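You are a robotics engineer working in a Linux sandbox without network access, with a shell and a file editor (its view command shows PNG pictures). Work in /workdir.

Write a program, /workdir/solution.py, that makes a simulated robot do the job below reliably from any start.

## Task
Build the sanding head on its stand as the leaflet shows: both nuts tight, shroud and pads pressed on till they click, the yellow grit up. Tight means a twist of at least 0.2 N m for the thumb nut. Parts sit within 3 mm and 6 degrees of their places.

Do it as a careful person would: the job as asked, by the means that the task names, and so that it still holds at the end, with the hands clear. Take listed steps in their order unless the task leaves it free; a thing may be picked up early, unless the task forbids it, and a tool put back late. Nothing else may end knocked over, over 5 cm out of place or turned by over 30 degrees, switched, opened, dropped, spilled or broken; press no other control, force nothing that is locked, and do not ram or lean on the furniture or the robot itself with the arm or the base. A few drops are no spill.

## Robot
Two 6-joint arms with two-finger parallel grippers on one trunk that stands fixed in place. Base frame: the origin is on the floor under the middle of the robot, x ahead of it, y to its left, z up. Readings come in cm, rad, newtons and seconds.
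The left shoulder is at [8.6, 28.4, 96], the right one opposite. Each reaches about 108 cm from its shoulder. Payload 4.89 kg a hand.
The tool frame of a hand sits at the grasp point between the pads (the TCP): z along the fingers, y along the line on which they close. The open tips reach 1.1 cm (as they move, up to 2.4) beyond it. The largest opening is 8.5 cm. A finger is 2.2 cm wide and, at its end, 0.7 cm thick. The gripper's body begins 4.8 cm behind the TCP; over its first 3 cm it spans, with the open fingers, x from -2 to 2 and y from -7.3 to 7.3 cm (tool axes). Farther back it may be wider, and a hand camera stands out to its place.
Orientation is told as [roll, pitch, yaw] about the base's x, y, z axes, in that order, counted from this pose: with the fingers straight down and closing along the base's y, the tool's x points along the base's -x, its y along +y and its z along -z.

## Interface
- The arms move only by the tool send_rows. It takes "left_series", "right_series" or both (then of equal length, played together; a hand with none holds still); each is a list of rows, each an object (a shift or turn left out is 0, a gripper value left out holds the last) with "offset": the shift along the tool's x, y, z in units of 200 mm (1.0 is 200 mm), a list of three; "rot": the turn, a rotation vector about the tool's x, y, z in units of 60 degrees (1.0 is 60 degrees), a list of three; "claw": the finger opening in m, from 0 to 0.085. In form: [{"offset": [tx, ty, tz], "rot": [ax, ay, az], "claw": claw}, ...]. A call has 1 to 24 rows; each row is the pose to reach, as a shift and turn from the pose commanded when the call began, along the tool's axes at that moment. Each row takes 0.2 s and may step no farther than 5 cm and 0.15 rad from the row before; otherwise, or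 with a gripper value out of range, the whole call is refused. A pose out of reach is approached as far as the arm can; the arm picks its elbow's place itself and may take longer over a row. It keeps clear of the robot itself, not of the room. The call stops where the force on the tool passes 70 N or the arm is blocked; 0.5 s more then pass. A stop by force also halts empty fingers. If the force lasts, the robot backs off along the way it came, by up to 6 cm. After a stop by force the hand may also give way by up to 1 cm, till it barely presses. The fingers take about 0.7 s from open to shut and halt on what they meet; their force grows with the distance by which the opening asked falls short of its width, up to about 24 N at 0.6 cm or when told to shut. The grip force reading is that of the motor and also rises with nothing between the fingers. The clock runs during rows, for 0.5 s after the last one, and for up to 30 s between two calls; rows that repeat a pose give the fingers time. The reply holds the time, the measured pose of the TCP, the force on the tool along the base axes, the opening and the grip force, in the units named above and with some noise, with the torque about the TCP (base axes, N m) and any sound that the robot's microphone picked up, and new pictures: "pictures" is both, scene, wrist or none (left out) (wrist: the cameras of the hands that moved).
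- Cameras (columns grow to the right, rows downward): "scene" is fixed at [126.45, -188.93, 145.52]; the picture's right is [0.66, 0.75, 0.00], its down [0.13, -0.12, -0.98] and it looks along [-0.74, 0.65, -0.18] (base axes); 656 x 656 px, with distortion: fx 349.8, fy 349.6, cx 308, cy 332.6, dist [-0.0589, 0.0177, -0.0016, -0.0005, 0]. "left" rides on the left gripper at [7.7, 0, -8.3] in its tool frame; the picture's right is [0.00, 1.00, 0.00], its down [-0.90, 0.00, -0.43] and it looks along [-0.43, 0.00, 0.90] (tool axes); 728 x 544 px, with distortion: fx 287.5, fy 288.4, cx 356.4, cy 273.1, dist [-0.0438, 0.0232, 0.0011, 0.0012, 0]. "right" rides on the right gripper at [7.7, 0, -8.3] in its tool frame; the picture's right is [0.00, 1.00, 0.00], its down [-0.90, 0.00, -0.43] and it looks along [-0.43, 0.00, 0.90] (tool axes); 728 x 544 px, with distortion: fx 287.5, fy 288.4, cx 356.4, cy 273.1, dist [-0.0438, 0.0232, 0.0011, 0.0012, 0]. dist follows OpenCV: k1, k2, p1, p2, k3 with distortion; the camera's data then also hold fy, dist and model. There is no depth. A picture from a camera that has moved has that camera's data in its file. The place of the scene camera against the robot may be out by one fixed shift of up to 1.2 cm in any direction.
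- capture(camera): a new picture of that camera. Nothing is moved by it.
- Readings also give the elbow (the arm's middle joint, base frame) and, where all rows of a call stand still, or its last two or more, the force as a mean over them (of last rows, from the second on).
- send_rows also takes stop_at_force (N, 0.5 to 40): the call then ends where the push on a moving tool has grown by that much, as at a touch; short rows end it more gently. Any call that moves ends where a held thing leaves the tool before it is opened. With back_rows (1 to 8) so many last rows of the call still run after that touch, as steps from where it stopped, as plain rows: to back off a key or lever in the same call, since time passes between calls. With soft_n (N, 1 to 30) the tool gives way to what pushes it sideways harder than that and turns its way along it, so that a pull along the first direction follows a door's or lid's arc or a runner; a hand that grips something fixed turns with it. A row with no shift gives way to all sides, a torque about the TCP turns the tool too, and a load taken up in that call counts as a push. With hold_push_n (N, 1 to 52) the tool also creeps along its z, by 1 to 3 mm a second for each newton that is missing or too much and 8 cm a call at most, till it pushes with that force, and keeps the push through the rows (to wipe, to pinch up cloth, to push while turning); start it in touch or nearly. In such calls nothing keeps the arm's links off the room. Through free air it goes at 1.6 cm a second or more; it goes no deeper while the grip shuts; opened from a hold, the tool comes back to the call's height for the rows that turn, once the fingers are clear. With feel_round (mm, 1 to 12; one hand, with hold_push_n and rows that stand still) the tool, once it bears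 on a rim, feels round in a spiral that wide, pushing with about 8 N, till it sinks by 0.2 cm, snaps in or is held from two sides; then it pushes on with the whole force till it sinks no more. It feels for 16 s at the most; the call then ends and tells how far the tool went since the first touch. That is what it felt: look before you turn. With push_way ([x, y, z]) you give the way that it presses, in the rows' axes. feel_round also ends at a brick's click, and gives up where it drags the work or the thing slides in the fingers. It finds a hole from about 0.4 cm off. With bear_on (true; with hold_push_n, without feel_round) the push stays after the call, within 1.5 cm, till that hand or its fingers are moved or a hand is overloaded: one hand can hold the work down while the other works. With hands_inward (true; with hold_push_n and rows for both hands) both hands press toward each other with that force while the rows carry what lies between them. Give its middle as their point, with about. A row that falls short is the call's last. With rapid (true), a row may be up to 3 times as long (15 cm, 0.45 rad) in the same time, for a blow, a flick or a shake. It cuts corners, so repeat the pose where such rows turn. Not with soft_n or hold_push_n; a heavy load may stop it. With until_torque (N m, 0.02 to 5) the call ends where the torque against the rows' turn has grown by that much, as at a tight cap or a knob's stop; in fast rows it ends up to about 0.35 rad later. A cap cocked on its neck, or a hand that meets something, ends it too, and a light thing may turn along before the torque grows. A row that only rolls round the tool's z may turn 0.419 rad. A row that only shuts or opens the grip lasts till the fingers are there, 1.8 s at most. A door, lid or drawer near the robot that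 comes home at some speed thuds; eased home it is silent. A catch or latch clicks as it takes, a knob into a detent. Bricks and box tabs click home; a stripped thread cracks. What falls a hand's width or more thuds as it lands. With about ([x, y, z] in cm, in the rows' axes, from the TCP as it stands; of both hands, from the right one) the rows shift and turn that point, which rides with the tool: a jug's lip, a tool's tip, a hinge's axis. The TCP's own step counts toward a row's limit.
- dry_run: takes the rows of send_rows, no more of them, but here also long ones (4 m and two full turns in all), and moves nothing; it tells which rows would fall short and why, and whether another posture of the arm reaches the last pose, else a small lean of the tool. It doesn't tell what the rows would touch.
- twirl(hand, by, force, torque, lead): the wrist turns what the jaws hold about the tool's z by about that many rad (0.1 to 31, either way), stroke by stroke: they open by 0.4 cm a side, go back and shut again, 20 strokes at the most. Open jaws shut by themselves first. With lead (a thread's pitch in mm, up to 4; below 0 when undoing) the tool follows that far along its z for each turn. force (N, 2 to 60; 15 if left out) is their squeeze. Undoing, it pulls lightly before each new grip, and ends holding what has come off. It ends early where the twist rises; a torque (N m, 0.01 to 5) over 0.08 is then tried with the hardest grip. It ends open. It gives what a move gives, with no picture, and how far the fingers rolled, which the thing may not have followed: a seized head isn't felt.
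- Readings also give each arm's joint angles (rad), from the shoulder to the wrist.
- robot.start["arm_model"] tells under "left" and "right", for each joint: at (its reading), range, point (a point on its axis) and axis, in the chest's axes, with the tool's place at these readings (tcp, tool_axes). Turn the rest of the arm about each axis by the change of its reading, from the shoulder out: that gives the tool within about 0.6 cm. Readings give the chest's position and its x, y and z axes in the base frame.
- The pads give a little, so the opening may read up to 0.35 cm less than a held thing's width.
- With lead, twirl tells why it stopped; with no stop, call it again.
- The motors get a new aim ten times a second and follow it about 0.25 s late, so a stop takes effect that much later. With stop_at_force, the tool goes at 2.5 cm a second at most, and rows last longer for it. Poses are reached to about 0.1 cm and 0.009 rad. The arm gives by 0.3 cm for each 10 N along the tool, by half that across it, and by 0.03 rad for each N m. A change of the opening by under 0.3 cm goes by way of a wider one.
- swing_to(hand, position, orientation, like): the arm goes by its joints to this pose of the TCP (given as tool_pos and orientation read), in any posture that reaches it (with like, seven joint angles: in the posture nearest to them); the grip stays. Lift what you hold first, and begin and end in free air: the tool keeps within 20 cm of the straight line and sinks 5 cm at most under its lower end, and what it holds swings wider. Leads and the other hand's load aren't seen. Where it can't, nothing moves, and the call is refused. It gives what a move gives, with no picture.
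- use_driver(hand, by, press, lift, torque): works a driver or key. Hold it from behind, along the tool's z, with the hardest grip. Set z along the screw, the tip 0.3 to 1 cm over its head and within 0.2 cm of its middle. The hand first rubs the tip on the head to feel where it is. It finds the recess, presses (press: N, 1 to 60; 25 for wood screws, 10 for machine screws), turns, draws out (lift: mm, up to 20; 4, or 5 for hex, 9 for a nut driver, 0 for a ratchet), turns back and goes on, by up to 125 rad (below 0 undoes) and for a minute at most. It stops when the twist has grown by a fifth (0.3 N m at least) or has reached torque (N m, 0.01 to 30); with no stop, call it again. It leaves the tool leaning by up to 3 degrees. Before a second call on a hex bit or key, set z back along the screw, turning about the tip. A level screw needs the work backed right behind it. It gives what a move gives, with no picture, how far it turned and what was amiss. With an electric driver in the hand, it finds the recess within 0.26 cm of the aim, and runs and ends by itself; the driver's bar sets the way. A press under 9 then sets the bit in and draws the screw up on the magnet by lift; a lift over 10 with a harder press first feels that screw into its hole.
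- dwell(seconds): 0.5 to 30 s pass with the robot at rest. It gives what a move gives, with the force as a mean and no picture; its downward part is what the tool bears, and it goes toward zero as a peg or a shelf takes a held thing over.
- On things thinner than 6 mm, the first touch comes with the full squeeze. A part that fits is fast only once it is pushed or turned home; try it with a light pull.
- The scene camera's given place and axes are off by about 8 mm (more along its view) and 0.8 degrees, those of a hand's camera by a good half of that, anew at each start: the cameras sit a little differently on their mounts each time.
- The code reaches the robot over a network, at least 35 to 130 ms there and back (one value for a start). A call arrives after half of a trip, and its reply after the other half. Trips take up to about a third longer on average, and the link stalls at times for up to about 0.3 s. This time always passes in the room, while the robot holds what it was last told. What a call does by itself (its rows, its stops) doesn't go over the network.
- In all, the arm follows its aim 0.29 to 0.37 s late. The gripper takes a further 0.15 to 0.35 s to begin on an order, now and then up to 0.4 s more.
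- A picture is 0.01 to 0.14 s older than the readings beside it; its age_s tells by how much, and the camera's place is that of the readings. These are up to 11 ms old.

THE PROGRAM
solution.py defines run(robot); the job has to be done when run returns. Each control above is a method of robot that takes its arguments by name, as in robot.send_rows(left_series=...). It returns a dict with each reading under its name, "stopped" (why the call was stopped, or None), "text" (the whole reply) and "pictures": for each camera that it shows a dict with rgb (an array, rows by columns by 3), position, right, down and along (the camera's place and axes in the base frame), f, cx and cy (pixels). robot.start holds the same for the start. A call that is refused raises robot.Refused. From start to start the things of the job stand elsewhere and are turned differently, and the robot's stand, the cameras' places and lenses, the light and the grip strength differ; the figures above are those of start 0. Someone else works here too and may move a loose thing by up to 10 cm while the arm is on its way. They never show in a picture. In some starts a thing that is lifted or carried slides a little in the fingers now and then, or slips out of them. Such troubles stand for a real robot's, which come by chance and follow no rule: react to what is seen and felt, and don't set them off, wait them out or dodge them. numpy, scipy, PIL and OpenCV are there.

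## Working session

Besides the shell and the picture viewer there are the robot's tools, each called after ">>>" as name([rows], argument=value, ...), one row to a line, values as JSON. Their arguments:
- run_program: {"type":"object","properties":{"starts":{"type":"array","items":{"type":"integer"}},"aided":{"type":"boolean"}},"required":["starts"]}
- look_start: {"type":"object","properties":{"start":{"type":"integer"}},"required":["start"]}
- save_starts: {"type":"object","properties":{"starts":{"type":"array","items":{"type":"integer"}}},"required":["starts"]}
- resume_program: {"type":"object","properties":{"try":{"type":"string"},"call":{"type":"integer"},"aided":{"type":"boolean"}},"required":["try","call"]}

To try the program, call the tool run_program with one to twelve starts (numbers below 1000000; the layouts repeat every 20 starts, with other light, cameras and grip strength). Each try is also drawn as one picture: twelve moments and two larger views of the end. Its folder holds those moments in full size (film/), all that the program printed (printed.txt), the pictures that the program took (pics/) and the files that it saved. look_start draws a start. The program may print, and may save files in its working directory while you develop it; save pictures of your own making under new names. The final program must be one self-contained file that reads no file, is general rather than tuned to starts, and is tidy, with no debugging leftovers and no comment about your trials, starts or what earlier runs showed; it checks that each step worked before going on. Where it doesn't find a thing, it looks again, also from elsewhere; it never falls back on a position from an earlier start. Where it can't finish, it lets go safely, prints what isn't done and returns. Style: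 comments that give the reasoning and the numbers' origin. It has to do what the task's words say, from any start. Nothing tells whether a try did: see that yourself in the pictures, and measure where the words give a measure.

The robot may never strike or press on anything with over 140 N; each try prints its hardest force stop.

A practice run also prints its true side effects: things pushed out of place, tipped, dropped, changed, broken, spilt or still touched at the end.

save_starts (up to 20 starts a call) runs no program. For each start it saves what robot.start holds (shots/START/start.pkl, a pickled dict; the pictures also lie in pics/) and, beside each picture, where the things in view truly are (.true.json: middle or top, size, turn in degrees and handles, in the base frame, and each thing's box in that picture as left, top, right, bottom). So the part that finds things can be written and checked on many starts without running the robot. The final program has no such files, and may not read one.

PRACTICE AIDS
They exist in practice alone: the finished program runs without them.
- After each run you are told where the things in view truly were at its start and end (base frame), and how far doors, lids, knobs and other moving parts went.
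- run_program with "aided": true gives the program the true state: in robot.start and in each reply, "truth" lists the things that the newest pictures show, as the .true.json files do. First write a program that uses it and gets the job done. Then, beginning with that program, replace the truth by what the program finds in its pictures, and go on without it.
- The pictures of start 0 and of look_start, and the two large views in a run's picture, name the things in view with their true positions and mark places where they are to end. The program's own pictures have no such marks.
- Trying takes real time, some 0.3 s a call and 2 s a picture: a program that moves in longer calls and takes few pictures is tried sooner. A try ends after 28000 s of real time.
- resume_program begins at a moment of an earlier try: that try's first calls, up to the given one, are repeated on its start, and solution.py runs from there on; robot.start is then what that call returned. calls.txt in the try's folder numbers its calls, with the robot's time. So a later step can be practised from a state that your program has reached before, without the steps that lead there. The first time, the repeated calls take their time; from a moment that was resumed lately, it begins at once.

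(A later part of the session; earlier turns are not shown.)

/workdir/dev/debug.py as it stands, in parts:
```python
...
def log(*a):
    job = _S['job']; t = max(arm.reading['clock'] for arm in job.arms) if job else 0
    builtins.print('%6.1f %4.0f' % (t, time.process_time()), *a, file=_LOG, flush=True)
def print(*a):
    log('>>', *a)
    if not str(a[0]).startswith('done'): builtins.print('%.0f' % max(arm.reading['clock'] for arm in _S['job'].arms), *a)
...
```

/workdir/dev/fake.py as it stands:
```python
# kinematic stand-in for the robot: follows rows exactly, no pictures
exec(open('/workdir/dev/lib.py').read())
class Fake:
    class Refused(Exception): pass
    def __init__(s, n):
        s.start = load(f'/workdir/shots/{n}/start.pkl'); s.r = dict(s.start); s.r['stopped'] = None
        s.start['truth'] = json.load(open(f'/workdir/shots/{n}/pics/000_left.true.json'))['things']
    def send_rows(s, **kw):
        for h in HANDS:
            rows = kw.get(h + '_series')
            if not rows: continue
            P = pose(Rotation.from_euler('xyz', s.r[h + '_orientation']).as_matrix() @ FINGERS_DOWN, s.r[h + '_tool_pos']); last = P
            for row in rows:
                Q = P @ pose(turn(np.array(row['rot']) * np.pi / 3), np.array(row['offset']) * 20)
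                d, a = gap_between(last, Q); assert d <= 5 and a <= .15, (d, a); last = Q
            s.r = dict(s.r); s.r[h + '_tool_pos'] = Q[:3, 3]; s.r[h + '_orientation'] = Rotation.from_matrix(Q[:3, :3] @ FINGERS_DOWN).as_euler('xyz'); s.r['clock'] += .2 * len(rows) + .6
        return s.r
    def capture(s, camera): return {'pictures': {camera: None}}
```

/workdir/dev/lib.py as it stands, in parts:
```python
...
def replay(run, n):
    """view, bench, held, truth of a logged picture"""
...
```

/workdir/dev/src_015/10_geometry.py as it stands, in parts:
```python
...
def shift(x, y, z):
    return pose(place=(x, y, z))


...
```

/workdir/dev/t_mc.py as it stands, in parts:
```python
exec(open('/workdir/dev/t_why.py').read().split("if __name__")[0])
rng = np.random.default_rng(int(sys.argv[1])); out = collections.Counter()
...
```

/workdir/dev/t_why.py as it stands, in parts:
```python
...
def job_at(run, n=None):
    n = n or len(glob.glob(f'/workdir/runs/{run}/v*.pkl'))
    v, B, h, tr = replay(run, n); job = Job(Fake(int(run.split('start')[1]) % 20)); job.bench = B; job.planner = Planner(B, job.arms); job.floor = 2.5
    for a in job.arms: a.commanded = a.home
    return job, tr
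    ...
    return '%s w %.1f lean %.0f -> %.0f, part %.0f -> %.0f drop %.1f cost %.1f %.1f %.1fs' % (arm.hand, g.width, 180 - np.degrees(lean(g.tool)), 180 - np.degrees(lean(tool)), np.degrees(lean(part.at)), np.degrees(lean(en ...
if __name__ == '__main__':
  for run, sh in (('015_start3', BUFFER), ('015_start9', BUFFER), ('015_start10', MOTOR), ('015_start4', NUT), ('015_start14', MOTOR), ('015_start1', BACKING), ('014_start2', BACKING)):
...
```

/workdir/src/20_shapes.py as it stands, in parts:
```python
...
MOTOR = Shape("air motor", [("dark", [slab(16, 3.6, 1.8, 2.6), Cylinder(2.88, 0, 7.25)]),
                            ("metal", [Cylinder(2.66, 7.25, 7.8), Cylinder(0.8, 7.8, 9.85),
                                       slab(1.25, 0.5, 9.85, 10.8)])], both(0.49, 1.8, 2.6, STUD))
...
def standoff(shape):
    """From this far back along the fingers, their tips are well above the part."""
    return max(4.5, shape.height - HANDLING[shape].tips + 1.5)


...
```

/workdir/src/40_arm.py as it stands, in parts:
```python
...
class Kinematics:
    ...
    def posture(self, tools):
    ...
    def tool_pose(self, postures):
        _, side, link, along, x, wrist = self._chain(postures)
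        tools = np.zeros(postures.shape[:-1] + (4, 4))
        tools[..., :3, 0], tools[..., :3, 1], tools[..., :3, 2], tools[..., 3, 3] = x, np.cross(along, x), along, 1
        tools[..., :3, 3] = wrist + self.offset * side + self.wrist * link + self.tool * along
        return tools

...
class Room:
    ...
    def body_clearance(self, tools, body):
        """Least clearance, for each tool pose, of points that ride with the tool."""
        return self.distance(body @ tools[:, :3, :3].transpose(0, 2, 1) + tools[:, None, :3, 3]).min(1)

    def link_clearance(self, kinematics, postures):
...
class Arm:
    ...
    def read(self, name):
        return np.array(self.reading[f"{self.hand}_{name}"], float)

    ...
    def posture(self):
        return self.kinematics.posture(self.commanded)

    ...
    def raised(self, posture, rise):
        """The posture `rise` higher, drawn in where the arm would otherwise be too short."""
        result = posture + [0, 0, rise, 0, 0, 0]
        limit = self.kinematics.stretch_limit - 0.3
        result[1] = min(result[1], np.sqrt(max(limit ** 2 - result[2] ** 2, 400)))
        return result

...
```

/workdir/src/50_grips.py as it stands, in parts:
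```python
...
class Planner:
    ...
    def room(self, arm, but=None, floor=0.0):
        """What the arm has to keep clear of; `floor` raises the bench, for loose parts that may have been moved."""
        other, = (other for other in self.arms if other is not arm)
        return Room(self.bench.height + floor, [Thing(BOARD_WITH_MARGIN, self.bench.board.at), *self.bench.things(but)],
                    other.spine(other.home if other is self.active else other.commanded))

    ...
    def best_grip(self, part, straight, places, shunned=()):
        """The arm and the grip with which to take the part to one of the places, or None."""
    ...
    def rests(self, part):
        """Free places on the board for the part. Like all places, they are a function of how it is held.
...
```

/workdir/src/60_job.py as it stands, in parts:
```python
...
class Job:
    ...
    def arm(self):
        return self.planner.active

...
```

>>> run_program(starts=[3,9,10,4,14,1,2], aided=true)

```text
start 3: the program ran to its end; ended at 1011 s after 541 calls; force stops 0; side effects: none; picture: runs/016_start3/film.png
truly, at the start (base frame, cm): adapter plate middle [67.7, 15.6, 78.1], turned -134.0 degrees; air motor middle [58.8, 22.5, 80.6], turned 30.0 degrees; rubber buffer middle [48.7, 4.8, 75.0], turned 140.0 degrees; rubber buffer middle [89.1, -25.6, 75.1], turned -176.0 degrees; dust fan middle [86.7, -2.8, 75.8], turned -134.0 degrees; thumb nut middle [68.3, -7.5, 76.0], turned -102.0 degrees; thumb nut middle [57.1, 9.1, 76.0], turned -83.0 degrees; dust shroud middle [104.5, -6.2, 75.3], turned 133.0 degrees; backing pad middle [89.4, -14.6, 75.9], turned 136.0 degrees; abrasive pad middle [81.7, -18.7, 76.5], turned -45.0 degrees; leaflet middle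 [85.2, 29.4, 87.3], turned -42.0 degrees; wrist stand middle [73.2, 1.8, 77.7], turned -45.0 degrees; sanding head kit board middle [73.2, 1.8, 75.0], turned -45.0 degrees
truly, at the end (base frame, cm): adapter plate middle [73.2, 1.8, 82.1], turned 134.0 degrees; air motor middle [73.3, 1.8, 86.2], turned -47.0 degrees; rubber buffer middle [77.7, -2.8, 81.5], turned 143.0 degrees; rubber buffer middle [68.8, 6.5, 81.5], turned -152.0 degrees; dust fan middle [73.3, 1.7, 89.2], turned -122.0 degrees; thumb nut middle [77.7, -2.9, 84.2], turned -51.0 degrees; thumb nut middle [68.7, 6.5, 84.2], turned -117.0 degrees; dust shroud middle [73.3, 1.8, 89.1], turned 138.0 degrees; backing pad middle [73.3, 1.8, 91.3], turned 133.0 degrees; abrasive pad middle [73.3, 1.8, 92.6], turned -47.0 degrees
truly, parts that move: sander head turns from 0 (shut) to 70 (open) degrees: -0 at the start, -0 to -0 on the way, -0 at the end
636 nut twisted to 0.36 N m
843 nut twisted to 0.33 N m
END undone 0 clock 1011 cpu 94 calls 447 pics 94

start 9: the program ran to its end; ended at 1042 s after 572 calls; force stops 0; side effects: none; picture: runs/016_start9/film.png
truly, at the start (base frame, cm): adapter plate middle [65.7, 22.0, 78.1], turned 163.0 degrees; air motor middle [51.0, 19.7, 80.6], turned -58.0 degrees; rubber buffer middle [96.2, -0.8, 75.0], turned -45.0 degrees; rubber buffer middle [63.9, -6.5, 76.3], turned 82.0 degrees; dust fan middle [75.8, 13.9, 75.8], turned -17.0 degrees; thumb nut middle [55.8, -3.7, 74.8], turned -99.0 degrees; thumb nut middle [77.6, -27.0, 74.8], turned 174.0 degrees; dust shroud middle [94.7, -21.1, 76.0], turned 135.0 degrees; backing pad middle [85.6, -8.5, 75.9], turned -132.0 degrees; abrasive pad middle [81.7, -18.7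, 76.5], turned -45.0 degrees; wrist stand middle [73.2, 1.8, 77.7], turned -45.0 degrees; leaflet middle [91.4, 24.8, 87.3], turned -51.0 degrees; sanding head kit board middle [73.2, 1.8, 75.0], turned -45.0 degrees
truly, at the end (base frame, cm): adapter plate middle [73.3, 1.8, 82.1], turned 134.0 degrees; air motor middle [73.3, 1.8, 86.2], turned -47.0 degrees; rubber buffer middle [68.8, 6.6, 81.5], turned -163.0 degrees; rubber buffer middle [77.8, -2.8, 81.5], turned 86.0 degrees; dust fan middle [73.3, 1.9, 89.2], turned -33.0 degrees; thumb nut middle [77.8, -2.9, 84.2], turned -66.0 degrees; thumb nut middle [68.8, 6.5, 84.2], turned 168.0 degrees; dust shroud middle [73.3, 1.8, 89.1], turned 158.0 degrees; backing pad middle [73.3, 1.8, 91.3], turned 133.0 degrees; abrasive pad middle [73.3, 1.8, 92.6], turned -47.0 degrees
656 nut twisted to 0.28 N m
872 nut twisted to 0.30 N m
END undone 0 clock 1042 cpu 99 calls 474 pics 98

start 10: the program ran to its end; ended at 905 s after 498 calls; force stops 0; side effects: none; picture: runs/016_start10/film.png
truly, at the start (base frame, cm): adapter plate middle [45.0, 19.0, 78.1], turned -130.0 degrees; air motor middle [34.1, 35.9, 76.9], turned 32.0 degrees; rubber buffer middle [65.1, -15.2, 75.1], turned -127.0 degrees; rubber buffer middle [69.0, -17.1, 75.1], turned -23.0 degrees; dust fan middle [92.6, 13.2, 74.6], turned 64.0 degrees; thumb nut middle [61.7, 30.1, 76.0], turned 88.0 degrees; thumb nut middle [63.1, 24.9, 76.0], turned -70.0 degrees; dust shroud middle [80.0, 2.6, 76.5], turned 27.0 degrees; backing pad middle [73.3, 16.5, 75.9], turned 132.0 degrees; abrasive pad middle [71.1, -8.1, 76.5], turned -45.0 degrees; leaflet middle [79.4, 37.9, 87.3], turned -40.0 degrees;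 wrist stand middle [62.6, 12.4, 77.7], turned -45.0 degrees; sanding head kit board middle [62.6, 12.4, 75.0], turned -45.0 degrees
truly, at the end (base frame, cm): adapter plate middle [62.6, 12.3, 82.1], turned 134.0 degrees; air motor middle [62.7, 12.3, 86.2], turned 134.0 degrees; rubber buffer middle [67.2, 7.6, 81.5], turned -102.0 degrees; thumb nut middle [58.1, 17.0, 84.2], turned 55.0 degrees; thumb nut middle [67.1, 7.6, 84.2], turned 47.0 degrees; dust shroud middle [62.7, 12.3, 89.1], turned 30.0 degrees; backing pad middle [62.7, 12.3, 91.3], turned 134.0 degrees; abrasive pad middle [62.7, 12.3, 92.6], turned -46.0 degrees
514 nut twisted to 0.31 N m
713 nut twisted to 0.32 N m
716 trouble: the dust fan isn't where it was
820 trouble: the backing pad has slipped
END undone 0 clock 904 cpu 105 calls 393 pics 105

start 4: the program ran to its end; ended at 950 s after 527 calls; force stops 0; side effects: none; picture: runs/016_start4/film.png
truly, at the start (base frame, cm): adapter plate middle [50.2, -1.7, 78.0], turned -63.0 degrees; air motor middle [49.3, 18.6, 80.6], turned 45.0 degrees; rubber buffer middle [68.1, 10.3, 76.3], turned -47.0 degrees; rubber buffer middle [66.5, 19.3, 76.3], turned 75.0 degrees; dust fan middle [75.3, 8.8, 75.8], turned 73.0 degrees; thumb nut middle [43.5, 22.3, 74.8], turned -156.0 degrees; thumb nut middle [60.0, -14.1, 74.8], turned -77.0 degrees; dust shroud middle [94.6, -8.7, 76.1], turned 157.0 degrees; backing pad middle [90.0, -18.6, 75.6], turned -65.0 degrees; abrasive pad middle [74.6, -18.7, 76.5], turned -45.0 degrees; wrist stand middle [66.1, 1.8, 77.7], turned -45.0 degrees; sanding head kit board middle [66.1, 1.8, 75.0], turned -45.0 degrees; leaflet middle [86.9, 24.6, 87.3], turned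 -44.0 degrees
truly, at the end (base frame, cm): adapter plate middle [66.2, 1.8, 82.1], turned -46.0 degrees; air motor middle [66.1, 1.9, 86.2], turned -46.0 degrees; rubber buffer middle [61.7, 6.5, 81.5], turned -55.0 degrees; rubber buffer middle [70.7, -2.8, 81.5], turned 63.0 degrees; dust fan middle [66.1, 1.9, 89.2], turned 75.0 degrees; thumb nut middle [70.7, -2.8, 84.2], turned 153.0 degrees; thumb nut middle [61.6, 6.5, 84.2], turned -138.0 degrees; dust shroud middle [66.1, 1.9, 89.1], turned 166.0 degrees; backing pad middle [66.1, 1.9, 91.3], turned -46.0 degrees; abrasive pad middle [66.1, 1.9, 92.6], turned -46.0 degrees
truly, parts that move: sander head turns from 0 (shut) to 70 (open) degrees: -0 at the start, -0 to -0 on the way, -0 at the end; forearm link turns from 0 (shut) to 90 (open) degrees: -0 at the start, -0 to -0 on the way, -0 at the end
540 nut twisted to 0.33 N m
772 nut twisted to 0.31 N m
916 trouble: the backing pad isn't home, and stands -0.09 cm high
END undone 0 clock 950 cpu 85 calls 437 pics 90

start 14: the program ran to its end; ended at 891 s after 494 calls; force stops 0; side effects: none; picture: runs/016_start14/film.png
truly, at the start (base frame, cm): adapter plate middle [52.0, 8.8, 78.1], turned 45.0 degrees; air motor middle [47.8, 18.2, 80.6], turned -148.0 degrees; rubber buffer middle [47.7, -3.0, 76.3], turned 142.0 degrees; rubber buffer middle [63.3, -17.3, 76.3], turned 150.0 degrees; dust fan middle [88.9, -21.7, 74.6], turned -34.0 degrees; thumb nut middle [42.9, 24.2, 74.8], turned 109.0 degrees; thumb nut middle [67.8, -28.8, 74.8], turned 32.0 degrees; dust shroud middle [78.6, -12.3, 76.5], turned -94.0 degrees; backing pad middle [80.5, -26.6, 75.6], turned 44.0 degrees; abrasive pad middle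 [71.1, -22.3, 76.5], turned -45.0 degrees; wrist stand middle [62.6, -1.8, 77.7], turned -45.0 degrees; sanding head kit board middle [62.6, -1.8, 75.0], turned -45.0 degrees; leaflet middle [82.6, 22.2, 87.3], turned -55.0 degrees
truly, at the end (base frame, cm): adapter plate middle [62.6, -1.8, 82.1], turned -46.0 degrees; air motor middle [62.6, -1.9, 86.2], turned 134.0 degrees; rubber buffer middle [58.1, 2.9, 81.5], turned 154.0 degrees; rubber buffer middle [67.1, -6.5, 81.5], turned 156.0 degrees; dust fan middle [62.6, -1.8, 89.2], turned -17.0 degrees; thumb nut middle [67.1, -6.5, 84.2], turned 54.0 degrees; dust shroud middle [62.6, -1.9, 89.1], turned -81.0 degrees; backing pad middle [62.6, -1.9, 91.3], turned 133.0 degrees; abrasive pad middle [62.6, -1.9, 92.6], turned -47.0 degrees
truly, parts that move: sander head turns from 0 (shut) to 70 (open) degrees: -0 at the start, -0 to -0 on the way, -0 at the end; forearm link turns from 0 (shut) to 90 (open) degrees: -0 at the start, -0 to -0 on the way, -0 at the end
464 nut twisted to 0.31 N m
657 nut twisted to 0.31 N m
756 trouble: the right hand didn't arrive: stopped in row 8 (right hand): the held thing left the tool; the commanded pose is now the measured one
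END undone 0 clock 890 cpu 89 calls 399 pics 95

start 1: the program ran to its end; ended at 1421 s after 754 calls; force stops 0; side effects: none; picture: runs/016_start1/film.png
truly, at the start (base frame, cm): adapter plate middle [75.0, 14.9, 78.1], turned -39.0 degrees; air motor middle [46.7, 20.7, 76.9], turned 45.0 degrees; rubber buffer middle [76.6, -14.9, 76.3], turned -97.0 degrees; rubber buffer middle [85.9, 2.0, 76.3], turned 65.0 degrees; dust fan middle [62.6, -13.9, 74.6], turned 101.0 degrees; thumb nut middle [74.2, -25.5, 74.8], turned 35.0 degrees; thumb nut middle [56.3, -6.9, 74.8], turned -180.0 degrees; dust shroud middle [105.7, -5.4, 75.3], turned -5.0 degrees; backing pad middle [91.2, -16.3, 75.9], turned -45.0 degrees; abrasive pad middle [85.2, -22.3, 76.5], turned -45.0 degrees; wrist stand middle [76.7, -1.8, 77.7], turned -45.0 degrees; sanding head kit board middle [76.7, -1.8, 75.0], turned -45.0 degrees; leaflet middle [92.4, 20.5, 87.3], turned -46.0 degrees
truly, at the end (base frame, cm): adapter plate middle [76.7, -1.7, 82.1], turned -46.0 degrees; air motor middle [76.7, -1.7, 86.2], turned -47.0 degrees; rubber buffer middle [72.2, 2.9, 81.5], turned -85.0 degrees; rubber buffer middle [81.2, -6.4, 81.5], turned 37.0 degrees; dust fan middle [76.7, -1.6, 89.2], turned 103.0 degrees; thumb nut middle [72.2, 3.0, 84.2], turned 69.0 degrees; dust shroud middle [76.7, -1.7, 89.1], turned 74.0 degrees; backing pad middle [76.7, -1.7, 91.3], turned -47.0 degrees; abrasive pad middle [76.7, -1.7, 92.6], turned -47.0 degrees
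131 trouble: no clear path for the right hand
136 trouble: no clear path for the right hand
142 trouble: no clear path for the right hand
147 trouble: no clear path for the right hand
152 trouble: no clear path for the right hand
157 trouble: no clear path for the right hand
162 trouble: no clear path for the right hand
168 trouble: no clear path for the right hand
173 trouble: no clear path for the right hand
178 trouble: no clear path for the right hand
474 trouble: the left hand didn't arrive: stopped in row 7 (left hand): the held thing left the tool; the commanded pose is now the measured one
562 trouble: the right hand didn't arrive: stopped in row 9 (right hand): the held thing left the tool; the commanded pose is now the measured one
779 nut twisted to 0.33 N m
798 trouble: the right hand didn't arrive: stopped in row 7 (right hand): the held thing left the tool; the commanded pose is now the measured one
871 trouble: the thumb nut has slipped
1224 nut twisted to 0.35 N m
1327 trouble: the backing pad has slipped
1328 trouble: the backing pad has slipped
END undone 0 clock 1421 cpu 189 calls 606 pics 148

start 2: the program ran to its end; ended at 890 s after 477 calls; force stops 0; side effects: none; picture: runs/016_start2/film.png
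truly, at the start (base frame, cm): adapter plate middle [50.4, 8.4, 78.1], turned 30.0 degrees; air motor middle [39.5, 13.7, 79.9], turned 53.0 degrees; rubber buffer middle [43.4, -4.2, 75.1], turned -175.0 degrees; rubber buffer middle [50.1, 18.6, 76.3], turned 149.0 degrees; dust fan middle [59.1, -22.6, 74.6], turned 150.0 degrees; thumb nut middle [66.3, -29.8, 74.8], turned 75.0 degrees; thumb nut middle [79.6, -9.9, 76.0], turned 120.0 degrees; dust shroud middle [85.1, -17.8, 76.5], turned 156.0 degrees; backing pad middle [75.1, 1.7, 75.9], turned -49.0 degrees; abrasive pad middle [74.6, -25.8, 76.5], turned -45.0 degrees; leaflet middle [79.8, 20.2, 87.3], turned -42.0 degrees; wrist stand middle [66.1, -5.3, 77.7], turned -45.0 degrees; sanding head kit board middle [66.1, -5.3, 75.0], turned -45.0 degrees
truly, at the end (base frame, cm): adapter plate middle [66.1, -5.3, 82.1], turned -46.0 degrees; air motor middle [66.1, -5.4, 86.2], turned -47.0 degrees; rubber buffer middle [70.6, -10.1, 81.5], turned -139.0 degrees; rubber buffer middle [61.6, -0.7, 81.5], turned 132.0 degrees; dust fan middle [66.1, -5.5, 89.2], turned 164.0 degrees; thumb nut middle [61.6, -0.6, 84.2], turned 72.0 degrees; thumb nut middle [70.6, -10.0, 84.2], turned 121.0 degrees; dust shroud middle [66.1, -5.4, 89.1], turned 163.0 degrees; backing pad middle [66.1, -5.4, 91.3], turned -46.0 degrees; abrasive pad middle [66.1, -5.4, 92.6], turned -46.0 degrees
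truly, parts that move: sander head turns from 0 (shut) to 70 (open) degrees: -0 at the start, -0 to -0 on the way, -0 at the end; forearm link turns from 0 (shut) to 90 (open) degrees: -0 at the start, -0 to -0 on the way, -0 at the end
95 trouble: the left hand didn't arrive: stopped in row 9 (left hand): the held thing left the tool; the commanded pose is now the measured one
481 nut twisted to 0.31 N m
697 nut twisted to 0.29 N m
739 trouble: the dust shroud isn't where it was
END undone 0 clock 890 cpu 92 calls 378 pics 99
```

```bash
cd /workdir; cat > dev/lg.sh <<'EOF'
#!/bin/bash
# lg.sh run from to [all]
awk -v a=$2 -v b=$3 '$1>=a && $1<=b' /workdir/runs/$1/log.txt | { [ -n "$4" ] && cat || grep -v '^ *[0-9.]* *[0-9]*      [lr] .*gap [0-9.]*  *$'; } | sed 's/  */ /g; s/np\.\(False\|True\)_/\1/' | cut -c1-${W:-200}
EOF
chmod +x dev/lg.sh; dev/lg.sh 016_start1 40 143 | tail -32; echo; dev/lg.sh 016_start1 1315 1360 | head -30;  echo; dev/lg.sh 016_start4 895 925
```

```text
 47.5 44 backing pad 0.78 [20.54 -0.01 0.66] 0
 47.5 44 dust fan 0.63 [ -1.4 -18.56 -0.55] 1
 47.5 44 take
 47.5 45 grip dust shroud pitched ('right', 'w 6.0 lean 50 yaw 30')
 89.4 45 confirm dust shroud True 0.64 [14] ERR [-0.06 -0.08 -0.01] tilt 0.3/0 yaw -84.8/-5.0
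 89.4 45 grip dust shroud pitched ('right', 'w 6.0 lean 50 yaw 30')
 93.4 46 confirm dust shroud True 0.68 [14, 15] ERR [-0.08 -0.08 0.03] tilt 0.0/0 yaw -67.0/-5.0
 93.4 46 grip dust shroud pitched ('right', 'w 6.0 lean 50 yaw 30')
 103.1 46 lift
 105.1 46 set_down
 118.2 47 r 19 [4] err [ 0.11 -0. 0.99] z 77.51 F [-0.2 -0.6 0.9] T [-0.02 -0.03 0.03] gap 5.83 STOP 12 (right hand): force 
 122.7 47 confirm dust shroud True 0.68 [16] ERR [ 0.02 -0.02 0.04] tilt 0.3/0 yaw 32.2/85.0
 122.7 47 take
 122.7 48 grip air motor pitched ('right', 'w 5.8 lean 50 yaw -53')
 131.2 49 confirm air motor True 0.56 [17] ERR [-0.01 0.03 -0.06] tilt 89.4/90 yaw -135.5/45.0
 131.2 50 grip air motor pitched ('right', 'w 5.8 lean 50 yaw -54')
 131.2 51 >> trouble: no clear path for the right hand
 131.2 51 recover
 131.2 51 take
 131.2 52 grip air motor pitched ('right', 'w 5.8 lean 50 yaw -54')
 136.3 53 confirm air motor True 0.57 [18] ERR [-0.01 0.03 -0.07] tilt 89.4/90 yaw -135.5/45.0
 136.3 54 grip air motor pitched ('right', 'w 5.8 lean 50 yaw -54')
 136.3 55 >> trouble: no clear path for the right hand
 136.3 55 recover
 136.3 55 take
 136.3 56 grip air motor pitched ('right', 'w 5.8 lean 50 yaw -54')
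 141.6 57 confirm air motor True 0.55 [19] ERR [-0.02 0.04 -0.07] tilt 89.4/90 yaw -135.5/45.0
 141.6 58 grip air motor pitched ('right', 'w 5.8 lean 50 yaw -54')
 141.6 59 >> trouble: no clear path for the right hand
 141.6 59 recover
 141.6 59 take
 141.6 60 grip air motor pitched ('right', 'w 5.8 lean 50 yaw -54')

1315.7 179 confirm backing pad True 0.80 [128, 129] ERR [-0.03 -0. 0.08] tilt 0.0/0 yaw -45.1/-45.0
1315.7 179 grip backing pad straight ('right', 'w 5.8 lean 0 yaw 135')
1324.2 180 hold 130 backing pad False q 0.78 mid [0.04 0. 1.4 ] axis [-0.78 -0.06] free [-0.05 -0.04 0.13] [ 0.33 -0.36] ERR [-0.06 -0.03 -0.02] tilt 0.8/0 yaw -45.4/-45.0
1324.2 180 lift
1326.6 180 >> trouble: the backing pad has slipped
1326.6 180 recover
1326.6 180 lift
1327.6 180 r 6 [14] err [-0. -0.01 -2.97] z 80.40 F [ 0.8 0.6 -0.2] T [0.02 0. 0.02] gap 0.0 STOP 2 (right hand): the held thing left the tool 
1327.6 180 >> trouble: the backing pad has slipped
1327.6 180 recover
1327.6 180 take_stock
1335.8 183 stock 3 missing [] [('g pad', '0.90', '[ 0.02 -0.02 -0.08] tilt 0.6/0 yaw -45.3/-45.0')]
1335.8 183 take
1335.8 183 grip backing pad straight ('right', 'w 5.8 lean 1 yaw 135')
1340.8 183 confirm backing pad True 0.91 [134] ERR [-0.01 -0.02 -0.08] tilt 0.6/0 yaw -45.3/-45.0
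1340.8 183 grip backing pad straight ('right', 'w 5.8 lean 1 yaw 135')
1342.8 184 confirm backing pad True 0.88 [134, 135] ERR [ 0. -0.06 -0.02] tilt 0.9/0 yaw -45.3/-45.0
1342.8 184 grip backing pad straight ('right', 'w 5.8 lean 1 yaw 135')
1351.1 184 hold 136 backing pad False q 0.86 mid [ 0.01 -0.04 1.47] axis [0.76 0.55] free [-0.01 -0. 0.03] [1.05 0.54] ERR [-0.03 -0.04 -0.03] tilt 0.4/0 yaw -45.3/-45.0
1351.1 184 lift
1353.6 184 line_up
1357.3 185 hold 137 backing pad True q 0.83 mid [ 0.01 -0.04 1.47] axis [0.71 0.77] free [-0.01 0. 0.01] [0.8 0.78] ERR [-0. -0.07 -0.12] tilt 0.1/0 yaw -47.4/-47.0
1357.3 185 head True [137] stand [-0.02 0.01 0.03] | plate [-0.05 -0.05 -0.03] | motor [-0.06 0.04 0.02]
1357.3 185 insert

 899.1 82 inserted backing pad right intool [-0.17 0.03 -0.14] instand [0.17 0.02 0.14]
 903.6 82 head True [80, 81] stand [-0.04 0.09 0.03] | plate [-0.04 0.13 -0.02] | motor [-0.02 0.07 0.03]
 903.6 82 inspected backing pad [0.02 0.01 0. ] ERR [ 0. 0.08 -0.12] tilt 0.0/0 yaw 133.6/-46.0
 903.6 82 press
 906.4 82 head True [82] stand [-0.02 0.09 0.03] | plate [-0.01 0.14 -0.02] | motor [-0.14 0.3 0.03] | g pad [-0.01 0.09 -0.12]
 912.6 82 r 24 [12] err [-0.03 0. 1.49] z 94.53 F [0.1 0. 1.4] T [0.02 0.01 0. ] gap 1.94 STOP 15 (right hand): force snap
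 916.4 83 head True [83, 84] stand [0.01 0.1 0.03] | plate [-0.01 0.15 -0.02] | motor [-0.17 0.27 0.03] | g pad [0.04 0.08 0.08]
 916.4 83 >> trouble: the backing pad isn't home, and stands -0.09 cm high
 916.4 83 recover
 916.4 83 press
 916.4 83 >> done: fit and press the backing pad
 916.4 83 take
 916.4 83 grip abrasive pad straight ('right', 'w 5.8 lean 1 yaw 135')
 919.4 83 confirm abrasive pad True 0.93 [85] ERR [ 0.05 0.06 -0. ] tilt 0.6/0 yaw 135.1/-45.0
 919.4 83 grip abrasive pad straight ('right', 'w 5.8 lean 1 yaw 135')
 921.9 84 confirm abrasive pad True 0.82 [85, 86] ERR [0.05 0.05 0.03] tilt 0.0/0 yaw 135.0/-45.0
 921.9 84 grip abrasive pad straight ('right', 'w 5.8 lean 0 yaw 135')
```

```bash
cd /workdir; W=170 dev/lg.sh 016_start1 470 1000 | grep -v ' [lr] [0-9]* \[.*\(torque\|gap 2\.[2-6]\)\| head True\|confirm\| take$\| hold ' | head -70
```

```text
 471.2 105 line_up
 473.6 105 l 13 [] err [-4.64 9.08 2.37] z 97.13 F [ 0. 1.1 -1.8] T [-0.17 -0.07 0.03] gap 0.0 STOP 7 (left hand): the held thing left the tool 
 473.6 105 >> trouble: the left hand didn't arrive: stopped in row 7 (left hand): the held thing left the tool; the commanded pose is now the measured one
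 473.6 105 recover
 473.6 105 find_head
 478.3 105 review 3
 478.3 105 take_stock
 485.3 112 stock 3 missing [] [('motor', '0.63', '[-0.06 0.11 0.02] tilt 0.0/0 yaw 10.6/11.0')]
 485.3 112 grip air motor straight ('left', 'w 5.8 lean 0 yaw -169')
 495.1 113 grip air motor straight ('left', 'w 5.8 lean 0 yaw -169')
 497.7 113 grip air motor straight ('left', 'w 5.8 lean 0 yaw -169')
 507.7 114 lift
 510.1 114 line_up
 515.6 115 insert
 527.6 115 inserted air motor left intool [ 0.01 0.06 -0.05] instand [-0.01 0.06 0.05]
 533.2 116 inspected air motor [-0.03 0.06 0. ] ERR [-0.09 0.1 0.02] tilt 0.0/0 yaw -45.6/-46.0
 533.2 116 >> done: fit the air motor
 533.2 117 grip thumb nut straight ('right', 'w 2.5 lean 0 yaw -105')
 546.0 118 grip thumb nut straight ('right', 'w 2.5 lean 0 yaw -90')
 548.5 119 grip thumb nut straight ('right', 'w 2.5 lean 0 yaw -90')
 557.0 119 lift
 559.4 119 line_up
 562.0 119 r 9 [] err [-0.11 0.03 1.39] z 90.52 F [0. 0.4 0.7] T [-0.02 -0.04 0.01] gap 0.02 STOP 9 (right hand): the held thing left the tool 
 562.0 119 >> trouble: the right hand didn't arrive: stopped in row 9 (right hand): the held thing left the tool; the commanded pose is now the measured one
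 562.0 119 recover
 562.0 119 take_stock
 568.9 124 stock 3 missing [] [('b nut', '0.72', '[-0.04 -0.07 0.03] tilt 0.0/0 yaw -62.0/14.0')]
 568.9 125 grip thumb nut straight ('right', 'w 2.5 lean 0 yaw -165')
 576.0 126 grip thumb nut straight ('right', 'w 2.5 lean 0 yaw -165')
 579.2 128 grip thumb nut straight ('right', 'w 2.5 lean 0 yaw -165')
 588.1 128 lift
 590.5 128 line_up
 594.6 129 insert
 603.1 129 inserted thumb nut right intool [ 0.09 -0.02 -0.76] instand [ 0.08 -0.03 0.76]
 610.2 129 inspected thumb nut [-0.02 0. 0.7 ] ERR [-0.02 0.02 0.03] tilt 0.0/0 yaw 29.1/104.0
 610.2 129 tighten
 778.9 131 inspected thumb nut [-0.01 -0.01 0. ] ERR [-0.06 0.02 0.03] tilt 0.0/0 yaw 29.1/83.0
 778.9 131 >> nut twisted to 0.33 N m
 778.9 131 >> done: fit and tighten the thumb nut
 778.9 131 grip thumb nut straight ('right', 'w 2.5 lean 1 yaw 150')
 782.6 131 grip thumb nut straight ('right', 'w 2.5 lean 1 yaw 165')
 784.8 132 grip thumb nut straight ('right', 'w 2.5 lean 0 yaw 165')
 793.5 133 lift
 795.9 133 line_up
 798.0 133 r 8 [] err [-0.29 -0.25 2.86] z 92.03 F [-0.2 0. 0. ] T [-0.02 -0.04 0. ] gap 0.0 STOP 7 (right hand): the held thing left the tool 
 798.0 133 >> trouble: the right hand didn't arrive: stopped in row 7 (right hand): the held thing left the tool; the commanded pose is now the measured one
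 798.0 133 recover
 798.0 133 take_stock
 806.3 137 stock 3 missing [] [('b nut', '0.67', '[-0.05 -0.04 0.03] tilt 180.0/180 yaw -41.7/88.0')]
 806.3 137 grip thumb nut straight None
 806.3 138 grip thumb nut pitched ('right', 'w 2.5 lean 50 yaw 179')
 814.1 140 grip thumb nut pitched ('right', 'w 2.5 lean 50 yaw -178')
 818.4 142 grip thumb nut pitched ('right', 'w 2.5 lean 50 yaw -177')
 828.3 142 lift
 830.3 142 set_down
 844.3 142 take_stock
 851.2 145 stock 3 missing [] [('b nut', '0.71', '[-0.03 -0.01 -0.02] tilt 89.2/90 yaw -149.3/30.0')]
 851.2 145 grip thumb nut straight None
 851.2 146 grip thumb nut pitched ('right', 'w 2.5 lean 29 yaw 121')
 856.6 148 grip thumb nut pitched ('right', 'w 2.5 lean 29 yaw 120')
 859.9 150 grip thumb nut pitched ('right', 'w 2.5 lean 29 yaw 120')
 869.1 150 lift
 871.1 150 >> trouble: the thumb nut has slipped
 871.1 150 recover
 871.1 150 take_stock
 871.9 150 r 5 [] err [-1.46 2.52 -9.17] z 81.08 F [0.8 0.1 0.4] T [ 0. 0.02 -0.01] gap 0.0 STOP 1 (right hand): the held thing left the tool 
 875.9 152 stock 2 missing [] [('b nut', '0.71', '[-0.07 -0.02 0.03] tilt 180.0/180 yaw -38.6/23.0')]
 875.9 152 grip thumb nut straight None
 875.9 153 grip thumb nut pitched ('right', 'w 2.5 lean 50 yaw -170')
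 882.9 155 grip thumb nut pitched ('right', 'w 2.5 lean 50 yaw -178')
```

```bash
cd /workdir; cat > /tmp/a.py <<'EOF'
exec(open('/workdir/dev/t_why.py').read().split("if __name__")[0])
job,tr=job_at('016_start1',18); P=job.planner; v,_,_,_=replay('016_start1',18); arm=job.arms[1]; P.active=arm; arm.commanded=v.tool
part=[p for p in job.bench.loose if p.shape is MOTOR][0]
a,g=P.best_grip(part,False,P.rests(part)); goal=g.tool@shift(0,0,-standoff(MOTOR)); room=P.room(arm,floor=2.5); K=arm.kinematics
body=np.vstack([arm.body(),arm.body(7.3)])
for name,T in (('start',arm.commanded),('goal',goal)):
    po=K.posture(T); print(name,T[:3,3],T[:3,2],po, room.body_clearance(T[None],body), room.link_clearance(K,po[None]))
    for r in (3,6,10,15): q=arm.raised(po,r)[None]; print('   ',r, room.body_clearance(K.tool_pose(q),body), room.link_clearance(K,q))
print(job.arms[0].home[:3,3])
EOF
python3 /tmp/a.py
```

```text
start [93.123  7.415 83.652] [ 0.207  0.213 -0.955] [ 0.35  82.666  8.076  0.274  0.129 -1.411] [4.] [4.]
    3 [4.] [4.]
    6 [4.] [4.]
    10 [4.] [4.]
    15 [4.] [4.]
goal [51.114 36.255 89.033] [-0.  0. -1.] [ 0.899 79.327 17.256 -0.     0.    -0.907] [3.379] [1.505]
    3 [4.] [1.777]
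    6 [4.] [2.219]
    10 [4.] [2.458]
    15 [4.] [2.631]
[ 38.  52. 108.]
```

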